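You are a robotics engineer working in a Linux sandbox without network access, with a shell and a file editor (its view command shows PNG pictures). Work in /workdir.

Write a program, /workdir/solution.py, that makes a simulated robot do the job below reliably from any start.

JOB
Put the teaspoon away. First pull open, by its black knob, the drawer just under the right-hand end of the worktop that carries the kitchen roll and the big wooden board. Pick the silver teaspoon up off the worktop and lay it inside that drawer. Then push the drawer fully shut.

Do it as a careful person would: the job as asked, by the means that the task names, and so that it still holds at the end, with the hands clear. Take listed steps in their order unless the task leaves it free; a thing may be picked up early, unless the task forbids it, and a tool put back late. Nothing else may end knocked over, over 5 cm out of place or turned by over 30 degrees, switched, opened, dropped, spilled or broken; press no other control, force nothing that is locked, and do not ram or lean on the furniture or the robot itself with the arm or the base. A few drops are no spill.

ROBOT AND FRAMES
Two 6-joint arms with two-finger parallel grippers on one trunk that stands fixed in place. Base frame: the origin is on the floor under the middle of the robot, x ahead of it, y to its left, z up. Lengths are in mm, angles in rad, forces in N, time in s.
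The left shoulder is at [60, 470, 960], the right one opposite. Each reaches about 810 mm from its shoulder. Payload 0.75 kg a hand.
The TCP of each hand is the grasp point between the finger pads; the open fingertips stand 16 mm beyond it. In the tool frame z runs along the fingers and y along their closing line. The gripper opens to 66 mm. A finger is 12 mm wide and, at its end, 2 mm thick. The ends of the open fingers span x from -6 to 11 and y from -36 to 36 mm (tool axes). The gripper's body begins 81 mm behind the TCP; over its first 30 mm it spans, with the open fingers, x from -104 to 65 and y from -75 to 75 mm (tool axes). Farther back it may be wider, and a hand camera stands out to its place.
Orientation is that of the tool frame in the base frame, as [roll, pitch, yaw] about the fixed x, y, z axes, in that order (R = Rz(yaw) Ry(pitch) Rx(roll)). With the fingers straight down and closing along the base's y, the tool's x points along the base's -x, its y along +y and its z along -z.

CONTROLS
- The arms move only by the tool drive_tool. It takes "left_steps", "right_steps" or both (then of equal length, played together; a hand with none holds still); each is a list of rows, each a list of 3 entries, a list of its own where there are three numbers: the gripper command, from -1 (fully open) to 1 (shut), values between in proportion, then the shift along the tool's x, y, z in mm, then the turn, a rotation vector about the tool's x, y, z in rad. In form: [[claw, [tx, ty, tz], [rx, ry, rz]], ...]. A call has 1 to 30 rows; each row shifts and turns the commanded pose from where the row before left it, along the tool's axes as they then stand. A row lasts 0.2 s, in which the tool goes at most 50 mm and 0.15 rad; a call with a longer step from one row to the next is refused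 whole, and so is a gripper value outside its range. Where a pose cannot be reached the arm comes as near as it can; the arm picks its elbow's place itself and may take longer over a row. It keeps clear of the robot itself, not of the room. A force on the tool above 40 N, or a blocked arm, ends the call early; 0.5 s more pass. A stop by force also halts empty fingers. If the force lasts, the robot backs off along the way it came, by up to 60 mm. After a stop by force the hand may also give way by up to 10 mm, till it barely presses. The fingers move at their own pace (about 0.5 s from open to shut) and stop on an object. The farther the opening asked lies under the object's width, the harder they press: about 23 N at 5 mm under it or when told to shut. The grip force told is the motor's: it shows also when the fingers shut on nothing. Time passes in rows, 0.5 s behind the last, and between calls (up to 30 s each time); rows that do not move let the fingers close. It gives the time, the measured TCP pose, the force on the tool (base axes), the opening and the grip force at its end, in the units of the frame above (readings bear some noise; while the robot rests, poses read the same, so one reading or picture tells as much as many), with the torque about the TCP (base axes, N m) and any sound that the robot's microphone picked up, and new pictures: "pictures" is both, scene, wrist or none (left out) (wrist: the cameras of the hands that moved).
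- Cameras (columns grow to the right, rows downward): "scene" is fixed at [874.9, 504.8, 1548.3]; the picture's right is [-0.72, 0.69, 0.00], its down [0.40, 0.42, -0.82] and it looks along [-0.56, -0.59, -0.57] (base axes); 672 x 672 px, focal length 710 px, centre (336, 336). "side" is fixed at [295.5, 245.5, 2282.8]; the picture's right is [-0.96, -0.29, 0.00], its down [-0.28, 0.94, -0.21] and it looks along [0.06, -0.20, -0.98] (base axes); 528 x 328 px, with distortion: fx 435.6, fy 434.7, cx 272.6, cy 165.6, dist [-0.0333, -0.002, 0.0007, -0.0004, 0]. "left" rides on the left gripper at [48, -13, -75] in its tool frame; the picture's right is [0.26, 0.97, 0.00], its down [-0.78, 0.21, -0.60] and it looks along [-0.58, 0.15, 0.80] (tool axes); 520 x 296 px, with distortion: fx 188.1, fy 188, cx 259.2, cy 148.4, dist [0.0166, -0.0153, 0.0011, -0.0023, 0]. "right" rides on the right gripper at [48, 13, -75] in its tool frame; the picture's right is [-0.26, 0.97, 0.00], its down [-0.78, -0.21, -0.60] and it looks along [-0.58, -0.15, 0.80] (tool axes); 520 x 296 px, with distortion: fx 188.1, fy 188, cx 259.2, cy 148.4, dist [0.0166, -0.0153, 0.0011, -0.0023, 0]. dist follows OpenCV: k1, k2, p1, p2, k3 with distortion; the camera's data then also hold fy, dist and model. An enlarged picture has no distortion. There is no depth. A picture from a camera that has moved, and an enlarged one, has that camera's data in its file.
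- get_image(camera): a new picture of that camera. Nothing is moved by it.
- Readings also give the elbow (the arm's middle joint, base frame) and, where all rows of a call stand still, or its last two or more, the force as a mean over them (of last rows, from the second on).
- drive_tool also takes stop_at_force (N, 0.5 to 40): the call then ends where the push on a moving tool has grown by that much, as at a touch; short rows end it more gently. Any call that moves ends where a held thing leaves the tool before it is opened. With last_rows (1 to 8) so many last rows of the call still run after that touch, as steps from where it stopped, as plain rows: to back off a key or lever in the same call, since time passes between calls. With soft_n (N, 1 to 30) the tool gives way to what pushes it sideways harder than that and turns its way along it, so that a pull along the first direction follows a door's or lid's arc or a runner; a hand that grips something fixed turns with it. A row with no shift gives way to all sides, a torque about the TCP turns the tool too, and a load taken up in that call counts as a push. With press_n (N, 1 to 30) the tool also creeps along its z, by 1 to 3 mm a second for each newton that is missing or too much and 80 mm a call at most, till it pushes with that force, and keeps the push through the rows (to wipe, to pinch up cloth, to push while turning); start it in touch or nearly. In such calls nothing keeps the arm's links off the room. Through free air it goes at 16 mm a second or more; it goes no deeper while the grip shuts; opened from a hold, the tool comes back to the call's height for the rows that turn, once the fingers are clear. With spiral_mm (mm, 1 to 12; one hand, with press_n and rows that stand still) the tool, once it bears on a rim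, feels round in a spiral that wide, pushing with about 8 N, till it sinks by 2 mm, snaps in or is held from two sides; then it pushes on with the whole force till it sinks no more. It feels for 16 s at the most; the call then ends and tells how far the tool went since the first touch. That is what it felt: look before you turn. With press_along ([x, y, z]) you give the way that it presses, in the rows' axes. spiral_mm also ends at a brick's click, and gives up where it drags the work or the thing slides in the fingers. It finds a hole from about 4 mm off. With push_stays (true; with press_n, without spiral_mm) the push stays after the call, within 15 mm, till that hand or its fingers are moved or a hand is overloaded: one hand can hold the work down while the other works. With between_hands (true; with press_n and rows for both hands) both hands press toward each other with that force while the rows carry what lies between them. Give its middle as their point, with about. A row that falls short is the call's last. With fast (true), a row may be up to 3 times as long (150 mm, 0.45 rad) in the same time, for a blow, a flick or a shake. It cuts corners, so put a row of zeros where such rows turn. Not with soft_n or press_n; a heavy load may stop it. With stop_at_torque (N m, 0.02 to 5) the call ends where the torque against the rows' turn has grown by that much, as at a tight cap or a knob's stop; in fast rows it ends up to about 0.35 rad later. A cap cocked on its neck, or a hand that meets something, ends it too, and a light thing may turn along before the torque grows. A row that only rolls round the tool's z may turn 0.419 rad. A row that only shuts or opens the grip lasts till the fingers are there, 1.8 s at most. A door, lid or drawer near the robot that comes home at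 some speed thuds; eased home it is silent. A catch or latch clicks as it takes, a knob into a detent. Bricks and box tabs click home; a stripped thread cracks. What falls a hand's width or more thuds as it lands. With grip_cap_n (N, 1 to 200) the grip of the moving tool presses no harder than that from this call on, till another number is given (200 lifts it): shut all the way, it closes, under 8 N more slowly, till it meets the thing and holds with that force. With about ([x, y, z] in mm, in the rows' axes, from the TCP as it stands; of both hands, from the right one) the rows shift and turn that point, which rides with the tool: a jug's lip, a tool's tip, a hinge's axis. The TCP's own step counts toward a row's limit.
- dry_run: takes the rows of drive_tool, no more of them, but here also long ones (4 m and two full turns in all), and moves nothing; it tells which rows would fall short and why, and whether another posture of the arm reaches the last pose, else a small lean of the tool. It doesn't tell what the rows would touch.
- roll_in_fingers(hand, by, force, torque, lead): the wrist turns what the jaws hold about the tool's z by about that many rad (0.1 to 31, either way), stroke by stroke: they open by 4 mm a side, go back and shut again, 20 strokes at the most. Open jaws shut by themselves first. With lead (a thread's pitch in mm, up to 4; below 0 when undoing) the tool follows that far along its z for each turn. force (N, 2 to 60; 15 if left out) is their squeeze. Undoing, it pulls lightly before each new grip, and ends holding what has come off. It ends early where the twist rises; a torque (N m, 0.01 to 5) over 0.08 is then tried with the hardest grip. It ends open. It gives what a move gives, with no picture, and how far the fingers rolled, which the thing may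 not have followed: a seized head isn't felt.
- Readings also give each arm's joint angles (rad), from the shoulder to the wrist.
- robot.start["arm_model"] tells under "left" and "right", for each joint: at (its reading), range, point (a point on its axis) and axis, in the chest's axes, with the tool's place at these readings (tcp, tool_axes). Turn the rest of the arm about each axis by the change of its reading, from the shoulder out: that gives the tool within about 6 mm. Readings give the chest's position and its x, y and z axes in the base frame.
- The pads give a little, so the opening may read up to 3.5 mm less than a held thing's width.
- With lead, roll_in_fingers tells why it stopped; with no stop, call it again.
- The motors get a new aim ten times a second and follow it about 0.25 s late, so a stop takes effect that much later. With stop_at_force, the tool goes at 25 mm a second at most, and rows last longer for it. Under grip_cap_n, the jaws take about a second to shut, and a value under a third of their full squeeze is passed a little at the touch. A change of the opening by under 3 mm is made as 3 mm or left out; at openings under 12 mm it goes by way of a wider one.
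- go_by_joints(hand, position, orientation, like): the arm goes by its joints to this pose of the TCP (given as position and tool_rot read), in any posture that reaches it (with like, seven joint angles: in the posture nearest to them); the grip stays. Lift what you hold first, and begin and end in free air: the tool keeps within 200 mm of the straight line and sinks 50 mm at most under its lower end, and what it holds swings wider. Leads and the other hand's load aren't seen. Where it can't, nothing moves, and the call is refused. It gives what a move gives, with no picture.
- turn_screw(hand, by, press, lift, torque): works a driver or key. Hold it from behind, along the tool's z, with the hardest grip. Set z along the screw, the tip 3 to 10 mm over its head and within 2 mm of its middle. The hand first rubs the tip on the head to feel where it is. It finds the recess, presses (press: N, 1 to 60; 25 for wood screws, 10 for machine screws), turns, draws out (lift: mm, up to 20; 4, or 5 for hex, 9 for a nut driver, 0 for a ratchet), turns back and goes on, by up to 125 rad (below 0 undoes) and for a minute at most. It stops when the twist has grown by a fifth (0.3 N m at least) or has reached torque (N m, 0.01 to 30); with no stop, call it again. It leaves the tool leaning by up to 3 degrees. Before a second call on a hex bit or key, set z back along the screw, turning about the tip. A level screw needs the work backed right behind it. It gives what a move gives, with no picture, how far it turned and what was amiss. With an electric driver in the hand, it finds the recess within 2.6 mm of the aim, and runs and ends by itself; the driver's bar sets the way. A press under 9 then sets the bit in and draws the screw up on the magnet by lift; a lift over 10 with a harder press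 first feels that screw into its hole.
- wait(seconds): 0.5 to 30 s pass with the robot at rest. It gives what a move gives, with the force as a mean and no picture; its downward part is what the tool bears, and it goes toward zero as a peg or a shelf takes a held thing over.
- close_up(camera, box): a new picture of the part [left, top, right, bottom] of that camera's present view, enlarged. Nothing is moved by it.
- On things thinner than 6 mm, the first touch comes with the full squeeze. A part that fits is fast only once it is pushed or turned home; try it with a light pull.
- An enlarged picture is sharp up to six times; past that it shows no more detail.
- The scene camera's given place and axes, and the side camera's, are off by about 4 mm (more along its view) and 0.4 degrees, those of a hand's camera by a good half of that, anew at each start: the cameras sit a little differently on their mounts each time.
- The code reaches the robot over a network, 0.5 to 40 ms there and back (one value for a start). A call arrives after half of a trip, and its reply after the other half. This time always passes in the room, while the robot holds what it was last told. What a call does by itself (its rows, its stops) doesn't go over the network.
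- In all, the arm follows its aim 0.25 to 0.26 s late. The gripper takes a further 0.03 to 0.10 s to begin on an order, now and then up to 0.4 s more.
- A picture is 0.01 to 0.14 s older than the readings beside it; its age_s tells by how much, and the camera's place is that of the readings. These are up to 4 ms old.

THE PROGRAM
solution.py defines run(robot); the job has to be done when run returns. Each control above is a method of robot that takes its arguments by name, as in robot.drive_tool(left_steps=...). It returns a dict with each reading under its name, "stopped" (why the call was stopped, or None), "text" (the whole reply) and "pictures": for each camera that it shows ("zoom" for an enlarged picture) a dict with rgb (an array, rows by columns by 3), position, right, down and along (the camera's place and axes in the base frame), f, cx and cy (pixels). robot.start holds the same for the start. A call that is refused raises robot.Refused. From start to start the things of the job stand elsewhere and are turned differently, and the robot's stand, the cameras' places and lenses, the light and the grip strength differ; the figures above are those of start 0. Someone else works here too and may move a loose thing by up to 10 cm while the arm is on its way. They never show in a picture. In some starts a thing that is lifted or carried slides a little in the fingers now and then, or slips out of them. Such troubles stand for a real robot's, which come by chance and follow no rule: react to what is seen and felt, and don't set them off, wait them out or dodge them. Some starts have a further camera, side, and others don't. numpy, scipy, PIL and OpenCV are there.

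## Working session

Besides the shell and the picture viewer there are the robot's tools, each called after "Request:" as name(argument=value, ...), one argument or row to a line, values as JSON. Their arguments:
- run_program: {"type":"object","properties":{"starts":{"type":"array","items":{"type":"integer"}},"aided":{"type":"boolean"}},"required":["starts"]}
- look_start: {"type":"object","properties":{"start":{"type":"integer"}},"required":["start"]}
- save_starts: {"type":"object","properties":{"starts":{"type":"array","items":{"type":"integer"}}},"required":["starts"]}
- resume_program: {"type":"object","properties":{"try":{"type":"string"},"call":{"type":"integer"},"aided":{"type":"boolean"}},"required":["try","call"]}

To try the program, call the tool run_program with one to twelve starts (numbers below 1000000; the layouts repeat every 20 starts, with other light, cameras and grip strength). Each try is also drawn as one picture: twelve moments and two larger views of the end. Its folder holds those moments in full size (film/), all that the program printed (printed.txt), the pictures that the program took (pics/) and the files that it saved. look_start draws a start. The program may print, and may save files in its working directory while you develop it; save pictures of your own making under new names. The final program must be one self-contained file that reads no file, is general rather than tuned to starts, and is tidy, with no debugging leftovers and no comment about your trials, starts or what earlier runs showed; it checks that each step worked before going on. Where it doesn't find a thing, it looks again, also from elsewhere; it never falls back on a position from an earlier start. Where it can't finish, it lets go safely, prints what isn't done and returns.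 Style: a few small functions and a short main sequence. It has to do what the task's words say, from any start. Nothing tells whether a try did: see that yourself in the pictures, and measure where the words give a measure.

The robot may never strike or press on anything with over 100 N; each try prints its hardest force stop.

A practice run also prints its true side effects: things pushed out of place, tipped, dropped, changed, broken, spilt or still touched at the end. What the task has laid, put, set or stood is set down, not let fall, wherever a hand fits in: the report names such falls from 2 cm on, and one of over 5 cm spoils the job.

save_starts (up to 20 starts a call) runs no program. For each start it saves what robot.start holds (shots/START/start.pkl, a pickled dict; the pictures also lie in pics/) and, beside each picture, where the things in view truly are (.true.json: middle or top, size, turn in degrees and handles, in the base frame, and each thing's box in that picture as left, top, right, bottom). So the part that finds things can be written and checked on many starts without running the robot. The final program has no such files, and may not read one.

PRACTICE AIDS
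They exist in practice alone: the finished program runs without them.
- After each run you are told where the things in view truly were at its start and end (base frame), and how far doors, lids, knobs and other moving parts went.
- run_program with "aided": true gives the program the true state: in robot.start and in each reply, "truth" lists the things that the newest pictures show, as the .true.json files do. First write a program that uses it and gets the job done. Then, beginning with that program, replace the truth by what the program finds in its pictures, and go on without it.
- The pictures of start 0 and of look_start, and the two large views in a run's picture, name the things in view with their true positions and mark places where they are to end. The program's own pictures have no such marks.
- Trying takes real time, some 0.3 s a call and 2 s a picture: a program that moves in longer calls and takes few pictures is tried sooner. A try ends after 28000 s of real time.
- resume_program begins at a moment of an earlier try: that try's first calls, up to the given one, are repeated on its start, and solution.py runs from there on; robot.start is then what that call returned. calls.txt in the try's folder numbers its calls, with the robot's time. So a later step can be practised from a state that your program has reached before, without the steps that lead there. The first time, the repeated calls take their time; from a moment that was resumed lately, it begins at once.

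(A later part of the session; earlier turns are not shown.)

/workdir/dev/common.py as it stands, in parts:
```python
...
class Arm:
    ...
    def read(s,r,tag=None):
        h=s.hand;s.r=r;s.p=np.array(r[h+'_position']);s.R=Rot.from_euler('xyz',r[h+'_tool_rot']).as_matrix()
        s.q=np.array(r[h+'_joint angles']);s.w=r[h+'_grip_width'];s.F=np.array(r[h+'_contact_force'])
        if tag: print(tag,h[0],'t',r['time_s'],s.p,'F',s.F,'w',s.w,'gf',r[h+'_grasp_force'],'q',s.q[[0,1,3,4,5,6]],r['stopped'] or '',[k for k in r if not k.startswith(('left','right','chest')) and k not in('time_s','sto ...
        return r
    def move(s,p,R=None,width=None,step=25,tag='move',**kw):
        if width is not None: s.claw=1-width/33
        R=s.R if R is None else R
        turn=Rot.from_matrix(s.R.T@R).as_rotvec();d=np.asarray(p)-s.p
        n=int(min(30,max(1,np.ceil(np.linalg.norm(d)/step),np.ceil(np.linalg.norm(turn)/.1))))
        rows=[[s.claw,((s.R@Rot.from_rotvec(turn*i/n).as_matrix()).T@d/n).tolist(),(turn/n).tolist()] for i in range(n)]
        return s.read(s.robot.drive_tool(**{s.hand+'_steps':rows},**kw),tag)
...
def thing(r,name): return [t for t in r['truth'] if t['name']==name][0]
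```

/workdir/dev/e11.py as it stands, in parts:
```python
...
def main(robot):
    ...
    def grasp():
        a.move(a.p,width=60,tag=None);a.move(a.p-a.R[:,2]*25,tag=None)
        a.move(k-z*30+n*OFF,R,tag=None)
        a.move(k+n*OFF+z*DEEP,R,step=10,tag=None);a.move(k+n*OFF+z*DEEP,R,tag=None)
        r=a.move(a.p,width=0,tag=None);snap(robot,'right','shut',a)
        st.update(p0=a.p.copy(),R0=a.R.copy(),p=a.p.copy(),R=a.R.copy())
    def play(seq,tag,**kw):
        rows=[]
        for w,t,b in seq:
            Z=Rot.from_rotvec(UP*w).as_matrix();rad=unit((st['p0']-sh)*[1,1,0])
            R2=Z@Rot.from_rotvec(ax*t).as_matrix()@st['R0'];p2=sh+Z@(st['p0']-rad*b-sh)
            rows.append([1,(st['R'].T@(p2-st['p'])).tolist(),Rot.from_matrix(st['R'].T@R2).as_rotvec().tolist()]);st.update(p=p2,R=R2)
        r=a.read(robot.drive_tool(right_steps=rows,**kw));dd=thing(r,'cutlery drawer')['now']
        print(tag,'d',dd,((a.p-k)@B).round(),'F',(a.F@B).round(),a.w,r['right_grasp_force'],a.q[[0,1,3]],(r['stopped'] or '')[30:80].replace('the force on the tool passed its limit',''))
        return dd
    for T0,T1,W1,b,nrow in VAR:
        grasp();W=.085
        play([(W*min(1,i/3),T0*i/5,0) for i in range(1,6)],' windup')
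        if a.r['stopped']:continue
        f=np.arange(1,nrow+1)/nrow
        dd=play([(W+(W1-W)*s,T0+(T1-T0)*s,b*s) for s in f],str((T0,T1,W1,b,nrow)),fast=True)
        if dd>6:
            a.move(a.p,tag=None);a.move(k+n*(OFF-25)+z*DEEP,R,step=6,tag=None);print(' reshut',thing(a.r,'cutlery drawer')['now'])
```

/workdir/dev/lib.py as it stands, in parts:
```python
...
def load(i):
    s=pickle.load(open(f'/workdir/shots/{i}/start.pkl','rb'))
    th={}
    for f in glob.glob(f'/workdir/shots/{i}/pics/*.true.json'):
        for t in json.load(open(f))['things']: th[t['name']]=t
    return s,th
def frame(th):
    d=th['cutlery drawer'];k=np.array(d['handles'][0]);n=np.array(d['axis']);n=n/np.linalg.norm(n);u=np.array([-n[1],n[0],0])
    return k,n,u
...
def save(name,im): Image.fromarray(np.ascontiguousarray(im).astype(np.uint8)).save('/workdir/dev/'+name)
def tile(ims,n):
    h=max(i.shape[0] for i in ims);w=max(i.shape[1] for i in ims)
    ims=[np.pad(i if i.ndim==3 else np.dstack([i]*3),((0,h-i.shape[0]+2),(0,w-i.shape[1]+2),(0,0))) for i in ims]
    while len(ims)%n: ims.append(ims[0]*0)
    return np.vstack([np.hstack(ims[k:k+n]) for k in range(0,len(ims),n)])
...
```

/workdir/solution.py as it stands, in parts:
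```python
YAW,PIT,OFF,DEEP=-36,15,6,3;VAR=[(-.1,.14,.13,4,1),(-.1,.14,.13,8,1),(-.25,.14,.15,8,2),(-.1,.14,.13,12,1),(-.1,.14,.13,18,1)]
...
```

Request:
run_program(
  starts=[31,40],
  aided=true,
)

```text
start 31: the program ran to its end; ended at 61 s after 54 calls; force stops 6, the hardest at 47 N; side effects: far1 drawer is still touched; picture: runs/017_start31/film.png
truly, at the start (base frame, mm): cutlery drawer middle [745.0, -272.0, 763.0], slid to 0.0 (shut 0.0, open 410.0); teaspoon middle [576.0, -240.0, 917.0], turned -165.0 degrees; toddler beaker middle [619.0, -371.0, 953.0], turned -135.0 degrees
truly, at the end (base frame, mm): cutlery drawer middle [745.0, -272.0, 763.0], slid to -0.0 (shut 0.0, open 410.0); teaspoon middle [576.0, -240.0, 917.0], turned -165.0 degrees; toddler beaker middle [619.0, -371.0, 953.0], turned -135.0 degrees; cereal cupboard door middle [612.0, -138.0, 410.0], turned to 0.0 degrees (shut 0.0, open 100.0)
truly, parts that move: cutlery drawer slides from 0 (shut) to 410 (open) mm: 0 at the start, 0 to 22.3 on the way, -0 at the end; cereal cupboard door turns from 0 (shut) to 100 (open) degrees: 0 at the start, 0 to 0 on the way, 0 at the end
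 windup d 1.3 [-6. 12.  1.] F [ 10. -21.   7.] 25.9 29.7 [0.88 1.18 1.08] 
(-0.1, 0.14, 0.13, 4, 1) d 0.9 [-5. 12.  0.] F [ 4. -3.  0.] 26.3 29.1 [0.83 1.04 1.33]   at 40 N (t
 windup d 1.3 [-6. 12.  1.] F [  9. -21.   7.] 25.9 28.9 [0.88 1.18 1.08] 
(-0.1, 0.14, 0.13, 8, 1) d 0.0 [-4. 11.  1.] F [11. -4.  4.] 26.6 29.7 [0.84 1.06 1.3 ]   at 40 N (t
 windup d 1.4 [-6. 12.  2.] F [ 12. -21.   4.] 26.3 28.7 [0.89 1.23 0.98] 
(-0.25, 0.14, 0.15, 8, 2) d 9.0 [-4. 20.  1.] F [11. -4.  3.] 26.6 28.8 [0.87 1.1  1.24]   at 40 N (t
 reshut -0.0
 windup d 1.4 [-1. 12.  3.] F [ 11. -22.   5.] 27.0 28.8 [0.88 1.16 1.11] 
(-0.1, 0.14, 0.13, 12, 1) d 2.1 [ 1. 12.  3.] F [  2. -10.   0.] 27.0 29.2 [0.85 1.07 1.28]   at 40 N (t
 windup d 1.2 [-6. 12.  1.] F [ 18. -18.   7.] 25.9 29.2 [0.88 1.18 1.08] 
(-0.1, 0.14, 0.13, 18, 1) d 22.3 [-4. 33.  1.] F [22.  2.  6.] 26.6 28.9 [0.89 1.09 1.27]   at 47 N (t
 reshut -0.0

start 40: the program ran to its end; ended at 55 s after 50 calls; force stops 7, the hardest at 52 N; side effects: far1 drawer is still touched; picture: runs/017_start40/film.png
truly, at the start (base frame, mm): cutlery drawer middle [745.0, -272.0, 763.0], slid to 0.0 (shut 0.0, open 410.0); teaspoon middle [598.0, -169.0, 917.0], turned 12.0 degrees; magnetic planner middle [-40.0, -988.0, 1070.0], turned 135.0 degrees
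truly, at the end (base frame, mm): cutlery drawer middle [745.0, -271.0, 763.0], slid to 0.0 (shut 0.0, open 410.0); teaspoon middle [598.0, -169.0, 917.0], turned 12.0 degrees; toddler beaker middle [525.0, -355.0, 953.0], turned -135.0 degrees; cereal cupboard door middle [612.0, -138.0, 410.0], turned to 0.0 degrees (shut 0.0, open 100.0)
truly, parts that move: cutlery drawer slides from 0 (shut) to 410 (open) mm: 0 at the start, 0 to 1.3 on the way, 0 at the end; cereal cupboard door turns from 0 (shut) to 100 (open) degrees: 0 at the start, 0 to 0 on the way, 0 at the end
 windup d 1.0 [-10.  15.   5.] F [  4. -17.   7.] 26.1 32.4 [0.88 1.17 1.09] 
(-0.1, 0.14, 0.13, 4, 1) d 0.9 [-9. 16.  3.] F [ 7. -4.  2.] 26.1 32.8 [0.83 1.05 1.31]   at 40 N (t
 windup d 1.2 [-5. 15.  7.] F [ 14. -21.   7.] 27.3 33.0 [0.89 1.15 1.11] 
(-0.1, 0.14, 0.13, 8, 1) d 0.7 [-3. 15.  6.] F [ 8. -5.  4.] 27.7 33.0 [0.84 1.04 1.33]   at 42 N (t
 windup d 0.8 [-9. 14.  6.] F [  7. -18.   9.] 26.9 32.1 [0.89 1.22 0.99] 
(-0.25, 0.14, 0.15, 8, 2) d 0.1 [-8. 14.  5.] F [11. -5.  4.] 26.9 32.9 [0.87 1.12 1.18]   at 45 N (t
 windup d 0.8 [-8. 15.  5.] F [ 15. -16.  11.] 26.9 32.9 [0.88 1.17 1.08] 
(-0.1, 0.14, 0.13, 12, 1) d 0.0 [-7. 14.  5.] F [ 6. -6.  3.] 26.9 33.2 [0.85 1.07 1.28]   at 52 N (t
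 windup d 1.3 [-5. 16.  7.] F [ 15. -20.   7.] 27.7 33.3 [0.89 1.16 1.1 ] 
(-0.1, 0.14, 0.13, 18, 1) d 0.0 [-2. 14.  8.] F [15. -7.  3.] 27.3 32.9 [0.86 1.09 1.25]   at 51 N (t
```

```bash
cd /workdir/dev; python - <<'E'
s=open('e11.py').read()
i=s.index("    for T0,T1,W1,b,nrow in VAR:")
s=s[:i]+'''    for T0,seq in VAR:
        grasp();W=.085
        play([(W*min(1,i/3),T0*i/5,0) for i in range(1,6)],' windup')
        if a.r['stopped']:continue
        dd=play(seq,str(seq),fast=True)
        if dd>6:
            a.move(a.p,tag=None)
            if a.w<15: return
            a.move(k+n*(OFF-25)+z*DEEP,R,step=6,tag=None);print(' reshut',thing(a.r,'cutlery drawer')['now'])
'''
open('e12.py','w').write(s)
E
(echo "YAW,PIT,OFF,DEEP=-36,15,6,3;VAR=[(-.25,[(.1,-.08,0),(.12,.14,14)]),(-.25,[(.1,-.08,0),(.12,.14,22)]),(-.25,[(.12,.12,14)]),(-.25,[(.12,.12,24)]),(-.25,[(.1,-.08,0),(.12,.14,32)]),(-.25,[(.12,.12,36)])]"; cat kin.py common.py e12.py) > ../solution.py
```

```text
(no output)
```

Request:
run_program(
  starts=[40,0],
  aided=true,
)

```text
start 40: the program ran to its end; ended at 63 s after 59 calls; force stops 9, the hardest at 50 N; side effects: far1 drawer is still touched; picture: runs/018_start40/film.png
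truly, at the start (base frame, mm): cutlery drawer middle [745.0, -272.0, 763.0], slid to 0.0 (shut 0.0, open 410.0); teaspoon middle [598.0, -169.0, 917.0], turned 12.0 degrees; magnetic planner middle [-40.0, -988.0, 1070.0], turned 135.0 degrees
truly, at the end (base frame, mm): cutlery drawer middle [745.0, -271.0, 763.0], slid to 0.0 (shut 0.0, open 410.0); teaspoon middle [598.0, -169.0, 917.0], turned 12.0 degrees; toddler beaker middle [525.0, -355.0, 953.0], turned -135.0 degrees; cereal cupboard door middle [612.0, -138.0, 410.0], turned to 0.0 degrees (shut 0.0, open 100.0)
truly, parts that move: cutlery drawer slides from 0 (shut) to 410 (open) mm: 0 at the start, 0 to 1.2 on the way, 0 at the end; cereal cupboard door turns from 0 (shut) to 100 (open) degrees: 0 at the start, 0 to 0 on the way, 0 at the end
 windup d 1.0 [-10.  15.   5.] F [  6. -18.   8.] 26.1 32.8 [0.89 1.22 0.99] 
[(0.1, -0.08, 0), (0.12, 0.14, 14)] d 0.0 [-9. 15.  4.] F [ 5. -6.  2.] 26.5 32.6 [0.85 1.08 1.26]   at 50 N (t
 windup d 1.0 [-11.  15.   5.] F [ 10. -18.   9.] 26.1 32.5 [0.89 1.22 0.99] 
[(0.1, -0.08, 0), (0.12, 0.14, 22)] d 0.7 [-9. 16.  4.] F [ 5. -6.  0.] 26.5 33.0 [0.85 1.08 1.27]   at 47 N (t
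 windup d 1.1 [-5. 15.  8.] F [ 20. -20.   8.] 27.3 32.6 [0.9  1.23 0.96] 
[(0.12, 0.12, 14)] d 0.1 [-2. 15.  7.] F [15. -3.  5.] 27.3 32.7 [0.85 1.07 1.28]   at 48 N (t
 windup d 1.2 [-3. 15.  9.] F [ 18. -21.   6.] 27.3 32.6 [0.9  1.23 0.96] 
[(0.12, 0.12, 24)] d 0.2 [ 2. 14. 10.] F [-17. -11.  -0.] 26.9 33.4 [0.88 1.13 1.19]   at 50 N (t
 windup d 0.9 [-11.  14.   5.] F [ 11. -18.   7.] 26.1 32.2 [0.89 1.22 0.99] 
[(0.1, -0.08, 0), (0.12, 0.14, 32)] d 0.7 [-9. 16.  4.] F [ 6. -7.  2.] 26.5 32.8 [0.86 1.1  1.23]   at 50 N (t
 windup d 1.0 [-7. 15.  7.] F [ 12. -18.   9.] 26.9 32.7 [0.89 1.22 0.99] 
[(0.12, 0.12, 36)] d 1.1 [-3. 16.  8.] F [10. -8.  3.] 27.3 33.0 [0.87 1.11 1.21]   at 50 N (t

start 0: the program ran to its end; ended at 76 s after 67 calls; force stops 12, the hardest at 59 N; side effects: far1 drawer is still touched; picture: runs/018_start0/film.png
truly, at the start (base frame, mm): cutlery drawer middle [745.0, -272.0, 763.0], slid to 0.0 (shut 0.0, open 410.0); teaspoon middle [598.0, -169.0, 917.0], turned 12.0 degrees; magnetic planner middle [-40.0, -988.0, 1070.0], turned 135.0 degrees
truly, at the end (base frame, mm): cutlery drawer middle [745.0, -272.0, 763.0], slid to 0.0 (shut 0.0, open 410.0); teaspoon middle [598.0, -169.0, 917.0], turned 12.0 degrees; toddler beaker middle [525.0, -355.0, 953.0], turned -135.0 degrees; cereal cupboard door middle [612.0, -138.0, 410.0], turned to 0.0 degrees (shut 0.0, open 100.0)
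truly, parts that move: cutlery drawer slides from 0 (shut) to 410 (open) mm: 0 at the start, 0 to 22.4 on the way, 0 at the end; cereal cupboard door turns from 0 (shut) to 100 (open) degrees: 0 at the start, 0 to 0 on the way, 0 at the end
 windup d 1.1 [-9. 15.  6.] F [  9. -18.   9.] 26.5 23.2 [0.89 1.22 0.99] 
[(0.1, -0.08, 0), (0.12, 0.14, 14)] d 22.4 [-9. 37.  4.] F [19.  3.  6.] 26.5 22.8 [0.87 1.05 1.32]   at 45 N (t
 reshut -0.0
 windup d 1.0 [-8. 14.  6.] F [ 13. -17.   9.] 26.9 23.0 [0.89 1.22 0.98] 
[(0.1, -0.08, 0), (0.12, 0.14, 22)] d 0.0 [-6. 14.  6.] F [10. -5.  3.] 27.2 22.7 [0.85 1.07 1.28]   at 48 N (t
 windup d 1.4 [-4. 16.  8.] F [ 19. -21.   8.] 27.5 23.0 [0.9  1.22 0.98] 
[(0.12, 0.12, 14)] d 19.3 [-1. 34.  7.] F [25.  3. 10.] 27.4 23.2 [0.89 1.05 1.31]   at 40 N (t
 reshut -0.0
 windup d 1.3 [-4. 16.  8.] F [ 19. -20.  10.] 27.5 22.7 [0.9  1.22 0.98] 
[(0.12, 0.12, 24)] d 14.9 [ 0. 29.  9.] F [28.  0.  8.] 27.0 22.4 [0.9  1.11 1.22]   at 40 N (t
 reshut 0.0
 windup d 0.9 [-10.  14.   5.] F [  8. -17.   9.] 26.4 22.8 [0.89 1.22 0.99] 
[(0.1, -0.08, 0), (0.12, 0.14, 32)] d 18.7 [-9. 33.  4.] F [20.  2.  6.] 26.7 22.9 [0.88 1.08 1.26]   at 48 N (t
 reshut -0.0
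 windup d 0.9 [-9. 15.  6.] F [ 13. -18.  10.] 26.9 23.6 [0.89 1.22 0.98] 
[(0.12, 0.12, 36)] d 0.0 [-6. 14.  6.] F [21. -4.  7.] 27.0 22.6 [0.88 1.15 1.13]   at 48 N (t
```

```bash
cd /workdir/dev; python - <<'E'
s=open('e11.py').read()
i=s.index("    for T0,T1,W1,b,nrow in VAR:")
s=s[:i]+'''    grasp();W=.09
    play([(W*min(1,i/3),0,0) for i in range(1,6)],' windup')
    def hold():
        r=a.read(robot.wait(seconds=20));print('wait d',thing(robot.get_image(camera='right'),'cutlery drawer')['now'],((a.p-k)@B).round(1),'F',(np.array(r['right_mean force'])@B).round(),a.w,a.q[[0,1,3]])
    hold();hold()
    for b in(2,4,5,6):
        play([(W,0,b)],'radial %d'%b)
        if a.r['stopped']:return
        hold();hold()
'''
open('e13.py','w').write(s)
E
(echo "YAW,PIT,OFF,DEEP=-40,15,6,3"; cat kin.py common.py e13.py) > ../solution.py
```

```text
(no output)
```

Request:
run_program(
  starts=[40],
  aided=true,
)

```text
start 40: the program ran to its end; ended at 102 s after 23 calls; force stops 1, the hardest at 40 N; side effects: far1 drawer is still touched; picture: runs/019_start40/film.png
truly, at the start (base frame, mm): cutlery drawer middle [745.0, -272.0, 763.0], slid to 0.0 (shut 0.0, open 410.0); teaspoon middle [598.0, -169.0, 917.0], turned 12.0 degrees; magnetic planner middle [-40.0, -988.0, 1070.0], turned 135.0 degrees
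truly, at the end (base frame, mm): cutlery drawer middle [745.0, -271.0, 763.0], slid to 0.8 (shut 0.0, open 410.0); teaspoon middle [598.0, -169.0, 917.0], turned 12.0 degrees; toddler beaker middle [525.0, -355.0, 953.0], turned -135.0 degrees; cereal cupboard door middle [612.0, -138.0, 410.0], turned to 0.0 degrees (shut 0.0, open 100.0)
truly, parts that move: cutlery drawer slides from 0 (shut) to 410 (open) mm: 0 at the start, 0 to 2.1 on the way, 0.8 at the end; cereal cupboard door turns from 0 (shut) to 100 (open) degrees: 0 at the start, 0 to 0 on the way, 0 at the end
 windup d 0.9 [-9. 15.  4.] F [ -7. -16.   4.] 26.1 32.4 [0.85 1.08 1.26] 
wait d 1.5 [-9.1 15.9  3.5] F [ -8. -15.   3.] 26.1 [0.85 1.08 1.26]
wait d 1.6 [-9.3 16.1  3.6] F [ -9. -15.   3.] 26.1 [0.85 1.08 1.26]
radial 2 d 1.6 [-9. 16.  4.] F [-27. -15.  -3.] 26.1 33.1 [0.85 1.08 1.27] 
wait d 2.0 [-9.1 16.5  3.8] F [-23. -17.  -3.] 26.1 [0.85 1.08 1.27]
wait d 2.1 [-9.  16.8  3.6] F [-20. -17.  -2.] 26.1 [0.85 1.08 1.27]
radial 4 d 0.8 [-9. 16.  4.] F [-3. -3. -2.] 26.1 33.3 [0.85 1.08 1.27]   at 40 N (t
```

```bash
cd /workdir/dev; python - <<'E'
s=open('e11.py').read()
i=s.index("    for T0,T1,W1,b,nrow in VAR:")
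s=s[:i].replace("        print(tag,'d'","        if 0:print(tag,'d'")+'''    W=.085;out=[]
    for j,(T0,seq) in enumerate(VAR):
        grasp()
        if a.w<15:out.append('miss');break
        d0=play([(W*min(1,i/3),T0*i/5,0) for i in range(1,6)],' windup')
        if d0>6: out.append('open by preload');break
        if a.r['stopped']:out.append('stop');continue
        dd=play(seq,str(seq),fast=True)
        out.append('%.1f>%.1f%s'%(d0,dd,'s' if a.r['stopped'] else ''))
        if dd>6:break
    print(out,a.w,a.r['right_grasp_force'])
'''
open('e14.py','w').write(s)
E
(echo "YAW,PIT,OFF,DEEP=-36,15,6,3;VAR=[(-.2,[(.1,-.03,0),(.12,.14,2)]),(-.2,[(.1,-.03,0),(.12,.14,12)]),(-.2,[(.12,.14,12)]),(-.2,[(.11,.14,20)]),(-.2,[(.1,-.03,0),(.12,.14,24)])]"; cat kin.py common.py e14.py) > ../solution.py
```

```text
(no output)
```

Request:
run_program(
  starts=[80,100,120,140,41,61,81,101,51,71,91,111],
  aided=true,
)

```text
start 80: the program ran to its end; ended at 20 s after 14 calls; force stops 0; side effects: far1 drawer is still touched; picture: runs/020_start80/film.png
truly, at the start (base frame, mm): cutlery drawer middle [745.0, -272.0, 763.0], slid to 0.0 (shut 0.0, open 410.0); teaspoon middle [598.0, -169.0, 917.0], turned 12.0 degrees; magnetic planner middle [-40.0, -988.0, 1070.0], turned 135.0 degrees
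truly, at the end (base frame, mm): cutlery drawer middle [723.0, -249.0, 763.0], slid to 31.2 (shut 0.0, open 410.0); teaspoon middle [598.0, -169.0, 917.0], turned 12.0 degrees; toddler beaker middle [525.0, -355.0, 953.0], turned -135.0 degrees; cereal cupboard door middle [612.0, -138.0, 410.0], turned to 0.0 degrees (shut 0.0, open 100.0)
truly, parts that move: cutlery drawer slides from 0 (shut) to 410 (open) mm: 0 at the start, 0 to 31.2 on the way, 31.2 at the end; cereal cupboard door turns from 0 (shut) to 100 (open) degrees: 0 at the start, 0 to 0 on the way, 0 at the end
['1.5>31.2'] 26.3 33.2

start 100: the program ran to its end; ended at 19 s after 14 calls; force stops 0; side effects: far1 drawer is still touched; picture: runs/020_start100/film.png
truly, at the start (base frame, mm): cutlery drawer middle [745.0, -272.0, 763.0], slid to 0.0 (shut 0.0, open 410.0); teaspoon middle [598.0, -169.0, 917.0], turned 12.0 degrees; toddler beaker middle [525.0, -355.0, 953.0], turned -135.0 degrees
truly, at the end (base frame, mm): cutlery drawer middle [722.0, -248.0, 763.0], slid to 33.0 (shut 0.0, open 410.0); teaspoon middle [555.0, -222.0, 917.0], turned 21.0 degrees; toddler beaker middle [525.0, -355.0, 953.0], turned -135.0 degrees; cereal cupboard door middle [612.0, -138.0, 410.0], turned to 0.0 degrees (shut 0.0, open 100.0)
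truly, parts that move: cutlery drawer slides from 0 (shut) to 410 (open) mm: 0 at the start, 0 to 33 on the way, 33 at the end; cereal cupboard door turns from 0 (shut) to 100 (open) degrees: 0 at the start, 0 to 0 on the way, 0 at the end
['1.8>32.9'] 26.3 32.6

start 120: the program ran to its end; ended at 28 s after 23 calls; force stops 2, the hardest at 47 N; side effects: far1 drawer is still touched; picture: runs/020_start120/film.png
truly, at the start (base frame, mm): cutlery drawer middle [745.0, -272.0, 763.0], slid to 0.0 (shut 0.0, open 410.0); teaspoon middle [598.0, -169.0, 917.0], turned 12.0 degrees; magnetic planner middle [-40.0, -988.0, 1070.0], turned 135.0 degrees
truly, at the end (base frame, mm): cutlery drawer middle [732.0, -258.0, 763.0], slid to 18.8 (shut 0.0, open 410.0); teaspoon middle [598.0, -169.0, 917.0], turned 12.0 degrees; toddler beaker middle [525.0, -355.0, 953.0], turned -135.0 degrees; cereal cupboard door middle [612.0, -138.0, 410.0], turned to 0.0 degrees (shut 0.0, open 100.0)
truly, parts that move: cutlery drawer slides from 0 (shut) to 410 (open) mm: 0 at the start, 0 to 18.8 on the way, 18.8 at the end; cereal cupboard door turns from 0 (shut) to 100 (open) degrees: 0 at the start, 0 to 0 on the way, 0 at the end
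['1.3>1.1s', '0.9>18.8s'] 26.6 32.9

start 140: the program ran to its end; ended at 20 s after 14 calls; force stops 0; side effects: far1 drawer is still touched; picture: runs/020_start140/film.png
truly, at the start (base frame, mm): cutlery drawer middle [745.0, -272.0, 763.0], slid to 0.0 (shut 0.0, open 410.0); teaspoon middle [598.0, -169.0, 917.0], turned 12.0 degrees; magnetic planner middle [-40.0, -988.0, 1070.0], turned 135.0 degrees
truly, at the end (base frame, mm): cutlery drawer middle [719.0, -245.0, 763.0], slid to 36.8 (shut 0.0, open 410.0); teaspoon middle [598.0, -169.0, 917.0], turned 12.0 degrees; toddler beaker middle [525.0, -355.0, 953.0], turned -135.0 degrees; cereal cupboard door middle [612.0, -138.0, 410.0], turned to 0.0 degrees (shut 0.0, open 100.0)
truly, parts that move: cutlery drawer slides from 0 (shut) to 410 (open) mm: 0 at the start, 0 to 36.8 on the way, 36.8 at the end; cereal cupboard door turns from 0 (shut) to 100 (open) degrees: 0 at the start, 0 to 0 on the way, 0 at the end
['5.3>36.7'] 26.5 24.5

start 41: the program ran to its end; ended at 19 s after 14 calls; force stops 0; side effects: far1 drawer is still touched; picture: runs/020_start41/film.png
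truly, at the start (base frame, mm): cutlery drawer middle [745.0, -271.0, 763.0], slid to 0.0 (shut 0.0, open 410.0); teaspoon middle [634.0, -160.0, 917.0], turned -109.0 degrees; magnetic planner middle [-40.0, -988.0, 1070.0], turned 135.0 degrees
truly, at the end (base frame, mm): cutlery drawer middle [737.0, -263.0, 763.0], slid to 11.5 (shut 0.0, open 410.0); teaspoon middle [634.0, -160.0, 917.0], turned -109.0 degrees; toddler beaker middle [524.0, -354.0, 953.0], turned -135.0 degrees; cereal cupboard door middle [612.0, -137.0, 410.0], turned to 0.0 degrees (shut 0.0, open 100.0)
truly, parts that move: cutlery drawer slides from 0 (shut) to 410 (open) mm: 0 at the start, 0 to 11.5 on the way, 11.5 at the end; cereal cupboard door turns from 0 (shut) to 100 (open) degrees: 0 at the start, 0 to 0 on the way, 0 at the end
['1.6>11.5'] 26.2 33.2

start 61: the program ran to its end; ended at 29 s after 23 calls; force stops 1, the hardest at 43 N; side effects: far1 drawer is still touched; picture: runs/020_start61/film.png
truly, at the start (base frame, mm): cutlery drawer middle [745.0, -272.0, 763.0], slid to 0.0 (shut 0.0, open 410.0); teaspoon middle [634.0, -160.0, 917.0], turned -109.0 degrees; magnetic planner middle [-40.0, -988.0, 1070.0], turned 135.0 degrees
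truly, at the end (base frame, mm): cutlery drawer middle [736.0, -262.0, 763.0], slid to 12.8 (shut 0.0, open 410.0); teaspoon middle [634.0, -160.0, 917.0], turned -109.0 degrees; toddler beaker middle [524.0, -354.0, 953.0], turned -135.0 degrees; cereal cupboard door middle [612.0, -138.0, 410.0], turned to 0.0 degrees (shut 0.0, open 100.0)
truly, parts that move: cutlery drawer slides from 0 (shut) to 410 (open) mm: 0 at the start, 0 to 13.3 on the way, 12.8 at the end; cereal cupboard door turns from 0 (shut) to 100 (open) degrees: 0 at the start, 0 to 0 on the way, 0 at the end
['1.4>2.3', '1.3>13.3s'] 26.4 33.0

start 81: the program ran to its end; ended at 29 s after 23 calls; force stops 2, the hardest at 46 N; side effects: far1 drawer is still touched; picture: runs/020_start81/film.png
truly, at the start (base frame, mm): cutlery drawer middle [745.0, -271.0, 763.0], slid to 0.0 (shut 0.0, open 410.0); teaspoon middle [634.0, -160.0, 917.0], turned -109.0 degrees; toddler beaker middle [524.0, -354.0, 953.0], turned -135.0 degrees
truly, at the end (base frame, mm): cutlery drawer middle [741.0, -267.0, 763.0], slid to 6.0 (shut 0.0, open 410.0); teaspoon middle [634.0, -160.0, 917.0], turned -109.0 degrees; toddler beaker middle [524.0, -354.0, 953.0], turned -135.0 degrees; cereal cupboard door middle [612.0, -137.0, 410.0], turned to 0.0 degrees (shut 0.0, open 100.0)
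truly, parts that move: cutlery drawer slides from 0 (shut) to 410 (open) mm: 0 at the start, 0 to 7 on the way, 6 at the end; cereal cupboard door turns from 0 (shut) to 100 (open) degrees: 0 at the start, 0 to 0 on the way, 0 at the end
['1.3>0.8s', '1.2>7.0s'] 26.6 32.8

start 101: the program ran to its end; ended at 20 s after 14 calls; force stops 0; side effects: far1 drawer is still touched; far1 drawer does not stay where it was left; picture: runs/020_start101/film.png
truly, at the start (base frame, mm): cutlery drawer middle [745.0, -272.0, 763.0], slid to 0.0 (shut 0.0, open 410.0); teaspoon middle [634.0, -160.0, 917.0], turned -109.0 degrees; magnetic planner middle [-40.0, -988.0, 1070.0], turned 135.0 degrees
truly, at the end (base frame, mm): cutlery drawer middle [740.0, -266.0, 763.0], slid to 7.6 (shut 0.0, open 410.0); teaspoon middle [634.0, -160.0, 917.0], turned -109.0 degrees; toddler beaker middle [524.0, -354.0, 953.0], turned -135.0 degrees; cereal cupboard door middle [612.0, -138.0, 410.0], turned to 0.0 degrees (shut 0.0, open 100.0)
truly, parts that move: cutlery drawer slides from 0 (shut) to 410 (open) mm: 0 at the start, 0 to 7.6 on the way, 7.6 at the end; cereal cupboard door turns from 0 (shut) to 100 (open) degrees: 0 at the start, 0 to 0 on the way, 0 at the end
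['1.6>7.6'] 26.4 30.3

start 51: the program ran to its end; ended at 20 s after 14 calls; force stops 0; side effects: far1 drawer is still touched; picture: runs/020_start51/film.png
truly, at the start (base frame, mm): cutlery drawer middle [745.0, -272.0, 763.0], slid to 0.0 (shut 0.0, open 410.0); teaspoon middle [576.0, -240.0, 917.0], turned -165.0 degrees; magnetic planner middle [-40.0, -988.0, 1070.0], turned 135.0 degrees
truly, at the end (base frame, mm): cutlery drawer middle [720.0, -246.0, 763.0], slid to 35.6 (shut 0.0, open 410.0); teaspoon middle [576.0, -240.0, 917.0], turned -165.0 degrees; toddler beaker middle [619.0, -371.0, 953.0], turned -135.0 degrees; cereal cupboard door middle [612.0, -138.0, 410.0], turned to 0.0 degrees (shut 0.0, open 100.0)
truly, parts that move: cutlery drawer slides from 0 (shut) to 410 (open) mm: 0 at the start, 0 to 35.6 on the way, 35.6 at the end; cereal cupboard door turns from 0 (shut) to 100 (open) degrees: 0 at the start, 0 to 0 on the way, 0 at the end
['2.1>35.5'] 26.0 32.9

start 71: the program ran to its end; ended at 20 s after 14 calls; force stops 0; side effects: far1 drawer is still touched; picture: runs/020_start71/film.png
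truly, at the start (base frame, mm): cutlery drawer middle [745.0, -272.0, 763.0], slid to 0.0 (shut 0.0, open 410.0); teaspoon middle [576.0, -240.0, 917.0], turned -165.0 degrees; magnetic planner middle [-40.0, -988.0, 1070.0], turned 135.0 degrees
truly, at the end (base frame, mm): cutlery drawer middle [728.0, -254.0, 763.0], slid to 24.2 (shut 0.0, open 410.0); teaspoon middle [576.0, -240.0, 917.0], turned -165.0 degrees; toddler beaker middle [619.0, -371.0, 953.0], turned -135.0 degrees; cereal cupboard door middle [612.0, -138.0, 410.0], turned to 0.0 degrees (shut 0.0, open 100.0)
truly, parts that move: cutlery drawer slides from 0 (shut) to 410 (open) mm: 0 at the start, 0 to 24.2 on the way, 24.2 at the end; cereal cupboard door turns from 0 (shut) to 100 (open) degrees: 0 at the start, 0 to 0 on the way, 0 at the end
['1.7>24.2'] 26.6 21.1

start 91: the program ran to its end; ended at 29 s after 23 calls; force stops 1, the hardest at 40 N; side effects: far1 drawer is still touched; picture: runs/020_start91/film.png
truly, at the start (base frame, mm): cutlery drawer middle [745.0, -272.0, 763.0], slid to 0.0 (shut 0.0, open 410.0); teaspoon middle [576.0, -240.0, 917.0], turned -165.0 degrees; magnetic planner middle [-40.0, -988.0, 1070.0], turned 135.0 degrees
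truly, at the end (base frame, mm): cutlery drawer middle [728.0, -254.0, 763.0], slid to 24.4 (shut 0.0, open 410.0); teaspoon middle [576.0, -240.0, 917.0], turned -165.0 degrees; toddler beaker middle [619.0, -371.0, 953.0], turned -135.0 degrees; cereal cupboard door middle [612.0, -138.0, 410.0], turned to 0.0 degrees (shut 0.0, open 100.0)
truly, parts that move: cutlery drawer slides from 0 (shut) to 410 (open) mm: 0 at the start, 0 to 24.4 on the way, 24.4 at the end; cereal cupboard door turns from 0 (shut) to 100 (open) degrees: 0 at the start, 0 to 0 on the way, 0 at the end
['1.6>3.6', '1.4>24.4s'] 26.3 31.8

start 111: the program ran to its end; ended at 19 s after 14 calls; force stops 0; side effects: far1 drawer is still touched; picture: runs/020_start111/film.png
truly, at the start (base frame, mm): cutlery drawer middle [745.0, -271.0, 763.0], slid to 0.0 (shut 0.0, open 410.0); teaspoon middle [576.0, -240.0, 917.0], turned -165.0 degrees; toddler beaker middle [619.0, -370.0, 953.0], turned -135.0 degrees
truly, at the end (base frame, mm): cutlery drawer middle [717.0, -243.0, 763.0], slid to 40.0 (shut 0.0, open 410.0); teaspoon middle [576.0, -240.0, 917.0], turned -165.0 degrees; toddler beaker middle [619.0, -370.0, 953.0], turned -135.0 degrees; cereal cupboard door middle [612.0, -137.0, 410.0], turned to 0.0 degrees (shut 0.0, open 100.0)
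truly, parts that move: cutlery drawer slides from 0 (shut) to 410 (open) mm: 0 at the start, 0 to 40 on the way, 40 at the end; cereal cupboard door turns from 0 (shut) to 100 (open) degrees: 0 at the start, 0 to 0 on the way, 0 at the end
['3.1>40.0'] 26.0 32.5
```

```bash
cd /workdir/dev; cat > t3.py <<'E'
from lib import *
ims=[];names={}
for i in range(20):
    s,th=load(i);k,n,u=frame(th);sp=th['teaspoon'];c=np.array(sp['centre'])
    for t in th: names.setdefault(t,[]).append(i)
    out=[]
    for sh in([60,-470],[60,470]):
        d=c[:2]-sh;out+=[round(np.hypot(*d)),round((sp['yaw']-np.degrees(np.arctan2(d[1],d[0]))+180)%360-180)]
    b=th.get('toddler beaker');
    print(i,k[:2],'spoon u,n',round((c-k)@u),round((c-k)@n),'R r,rel',out[:2],'L',out[2:],'beaker',b and (round((np.array(b['centre'])-k)@u),round((np.array(b['centre'])-k)@n)))
    ims.append(cv2.resize(s['pictures']['scene']['rgb'],(336,336),interpolation=cv2.INTER_AREA))
save('a.png',tile(ims,5));print({k:len(v) for k,v in names.items()})
E
python t3.py
```

```text
0 [ 593. -119.] spoon u,n 32 -39 R r,rel [616, -17] L [835, 62] beaker None
1 [ 593. -119.] spoon u,n 0 -58 R r,rel [652, -137] L [852, -61] beaker None
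2 [ 628. -366.] spoon u,n 52 -113 R r,rel [611, 119] L [1132, 175] beaker (253, -197)
3 [557. -13.] spoon u,n 81 -182 R r,rel [629, -40] L [878, 36] beaker None
4 [553.  35.] spoon u,n -67 -253 R r,rel [940, -150] L [832, -87] beaker None
5 [557. -83.] spoon u,n 46 -124 R r,rel [613, -103] L [870, -26] beaker None
6 [557. -83.] spoon u,n -29 -42 R r,rel [665, 125] L [784, -154] beaker None
7 [ 628. -225.] spoon u,n -22 -50 R r,rel [659, 150] L [946, -141] beaker (215, -113)
8 [557. -83.] spoon u,n 122 -81 R r,rel [527, 87] L [840, 170] beaker (185, -197)
9 [628. -83.] spoon u,n 4 -30 R r,rel [690, -172] L [823, -95] beaker (244, -197)
10 [557. -83.] spoon u,n 68 -62 R r,rel [575, -106] L [812, -22] beaker None
11 [ 593. -119.] spoon u,n 98 -74 R r,rel [565, 171] L [878, -111] beaker None
12 [ 522. -119.] spoon u,n -7 -134 R r,rel [620, -64] L [881, 11] beaker (215, -137)
13 [557. -83.] spoon u,n 45 -218 R r,rel [651, -108] L [964, -40] beaker (215, -331)
14 [ 557. -154.] spoon u,n 10 -154 R r,rel [632, -120] L [952, -51] beaker (215, -158)
15 [ 557. -154.] spoon u,n -21 -64 R r,rel [626, 112] L [860, -171] beaker None
16 [ 522. -119.] spoon u,n 40 -66 R r,rel [554, -110] L [819, -26] beaker (215, -296)
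17 [557. -83.] spoon u,n 23 -185 R r,rel [657, -52] L [930, 18] beaker None
18 [ 557. -225.] spoon u,n 161 -219 R r,rel [539, 40] L [1104, 98] beaker (215, -328)
19 [557. -83.] spoon u,n -30 -28 R r,rel [664, -8] L [770, 74] beaker None
{'cutlery drawer': 20, 'teaspoon': 20, 'magnetic planner': 9, 'toddler beaker': 9}
```

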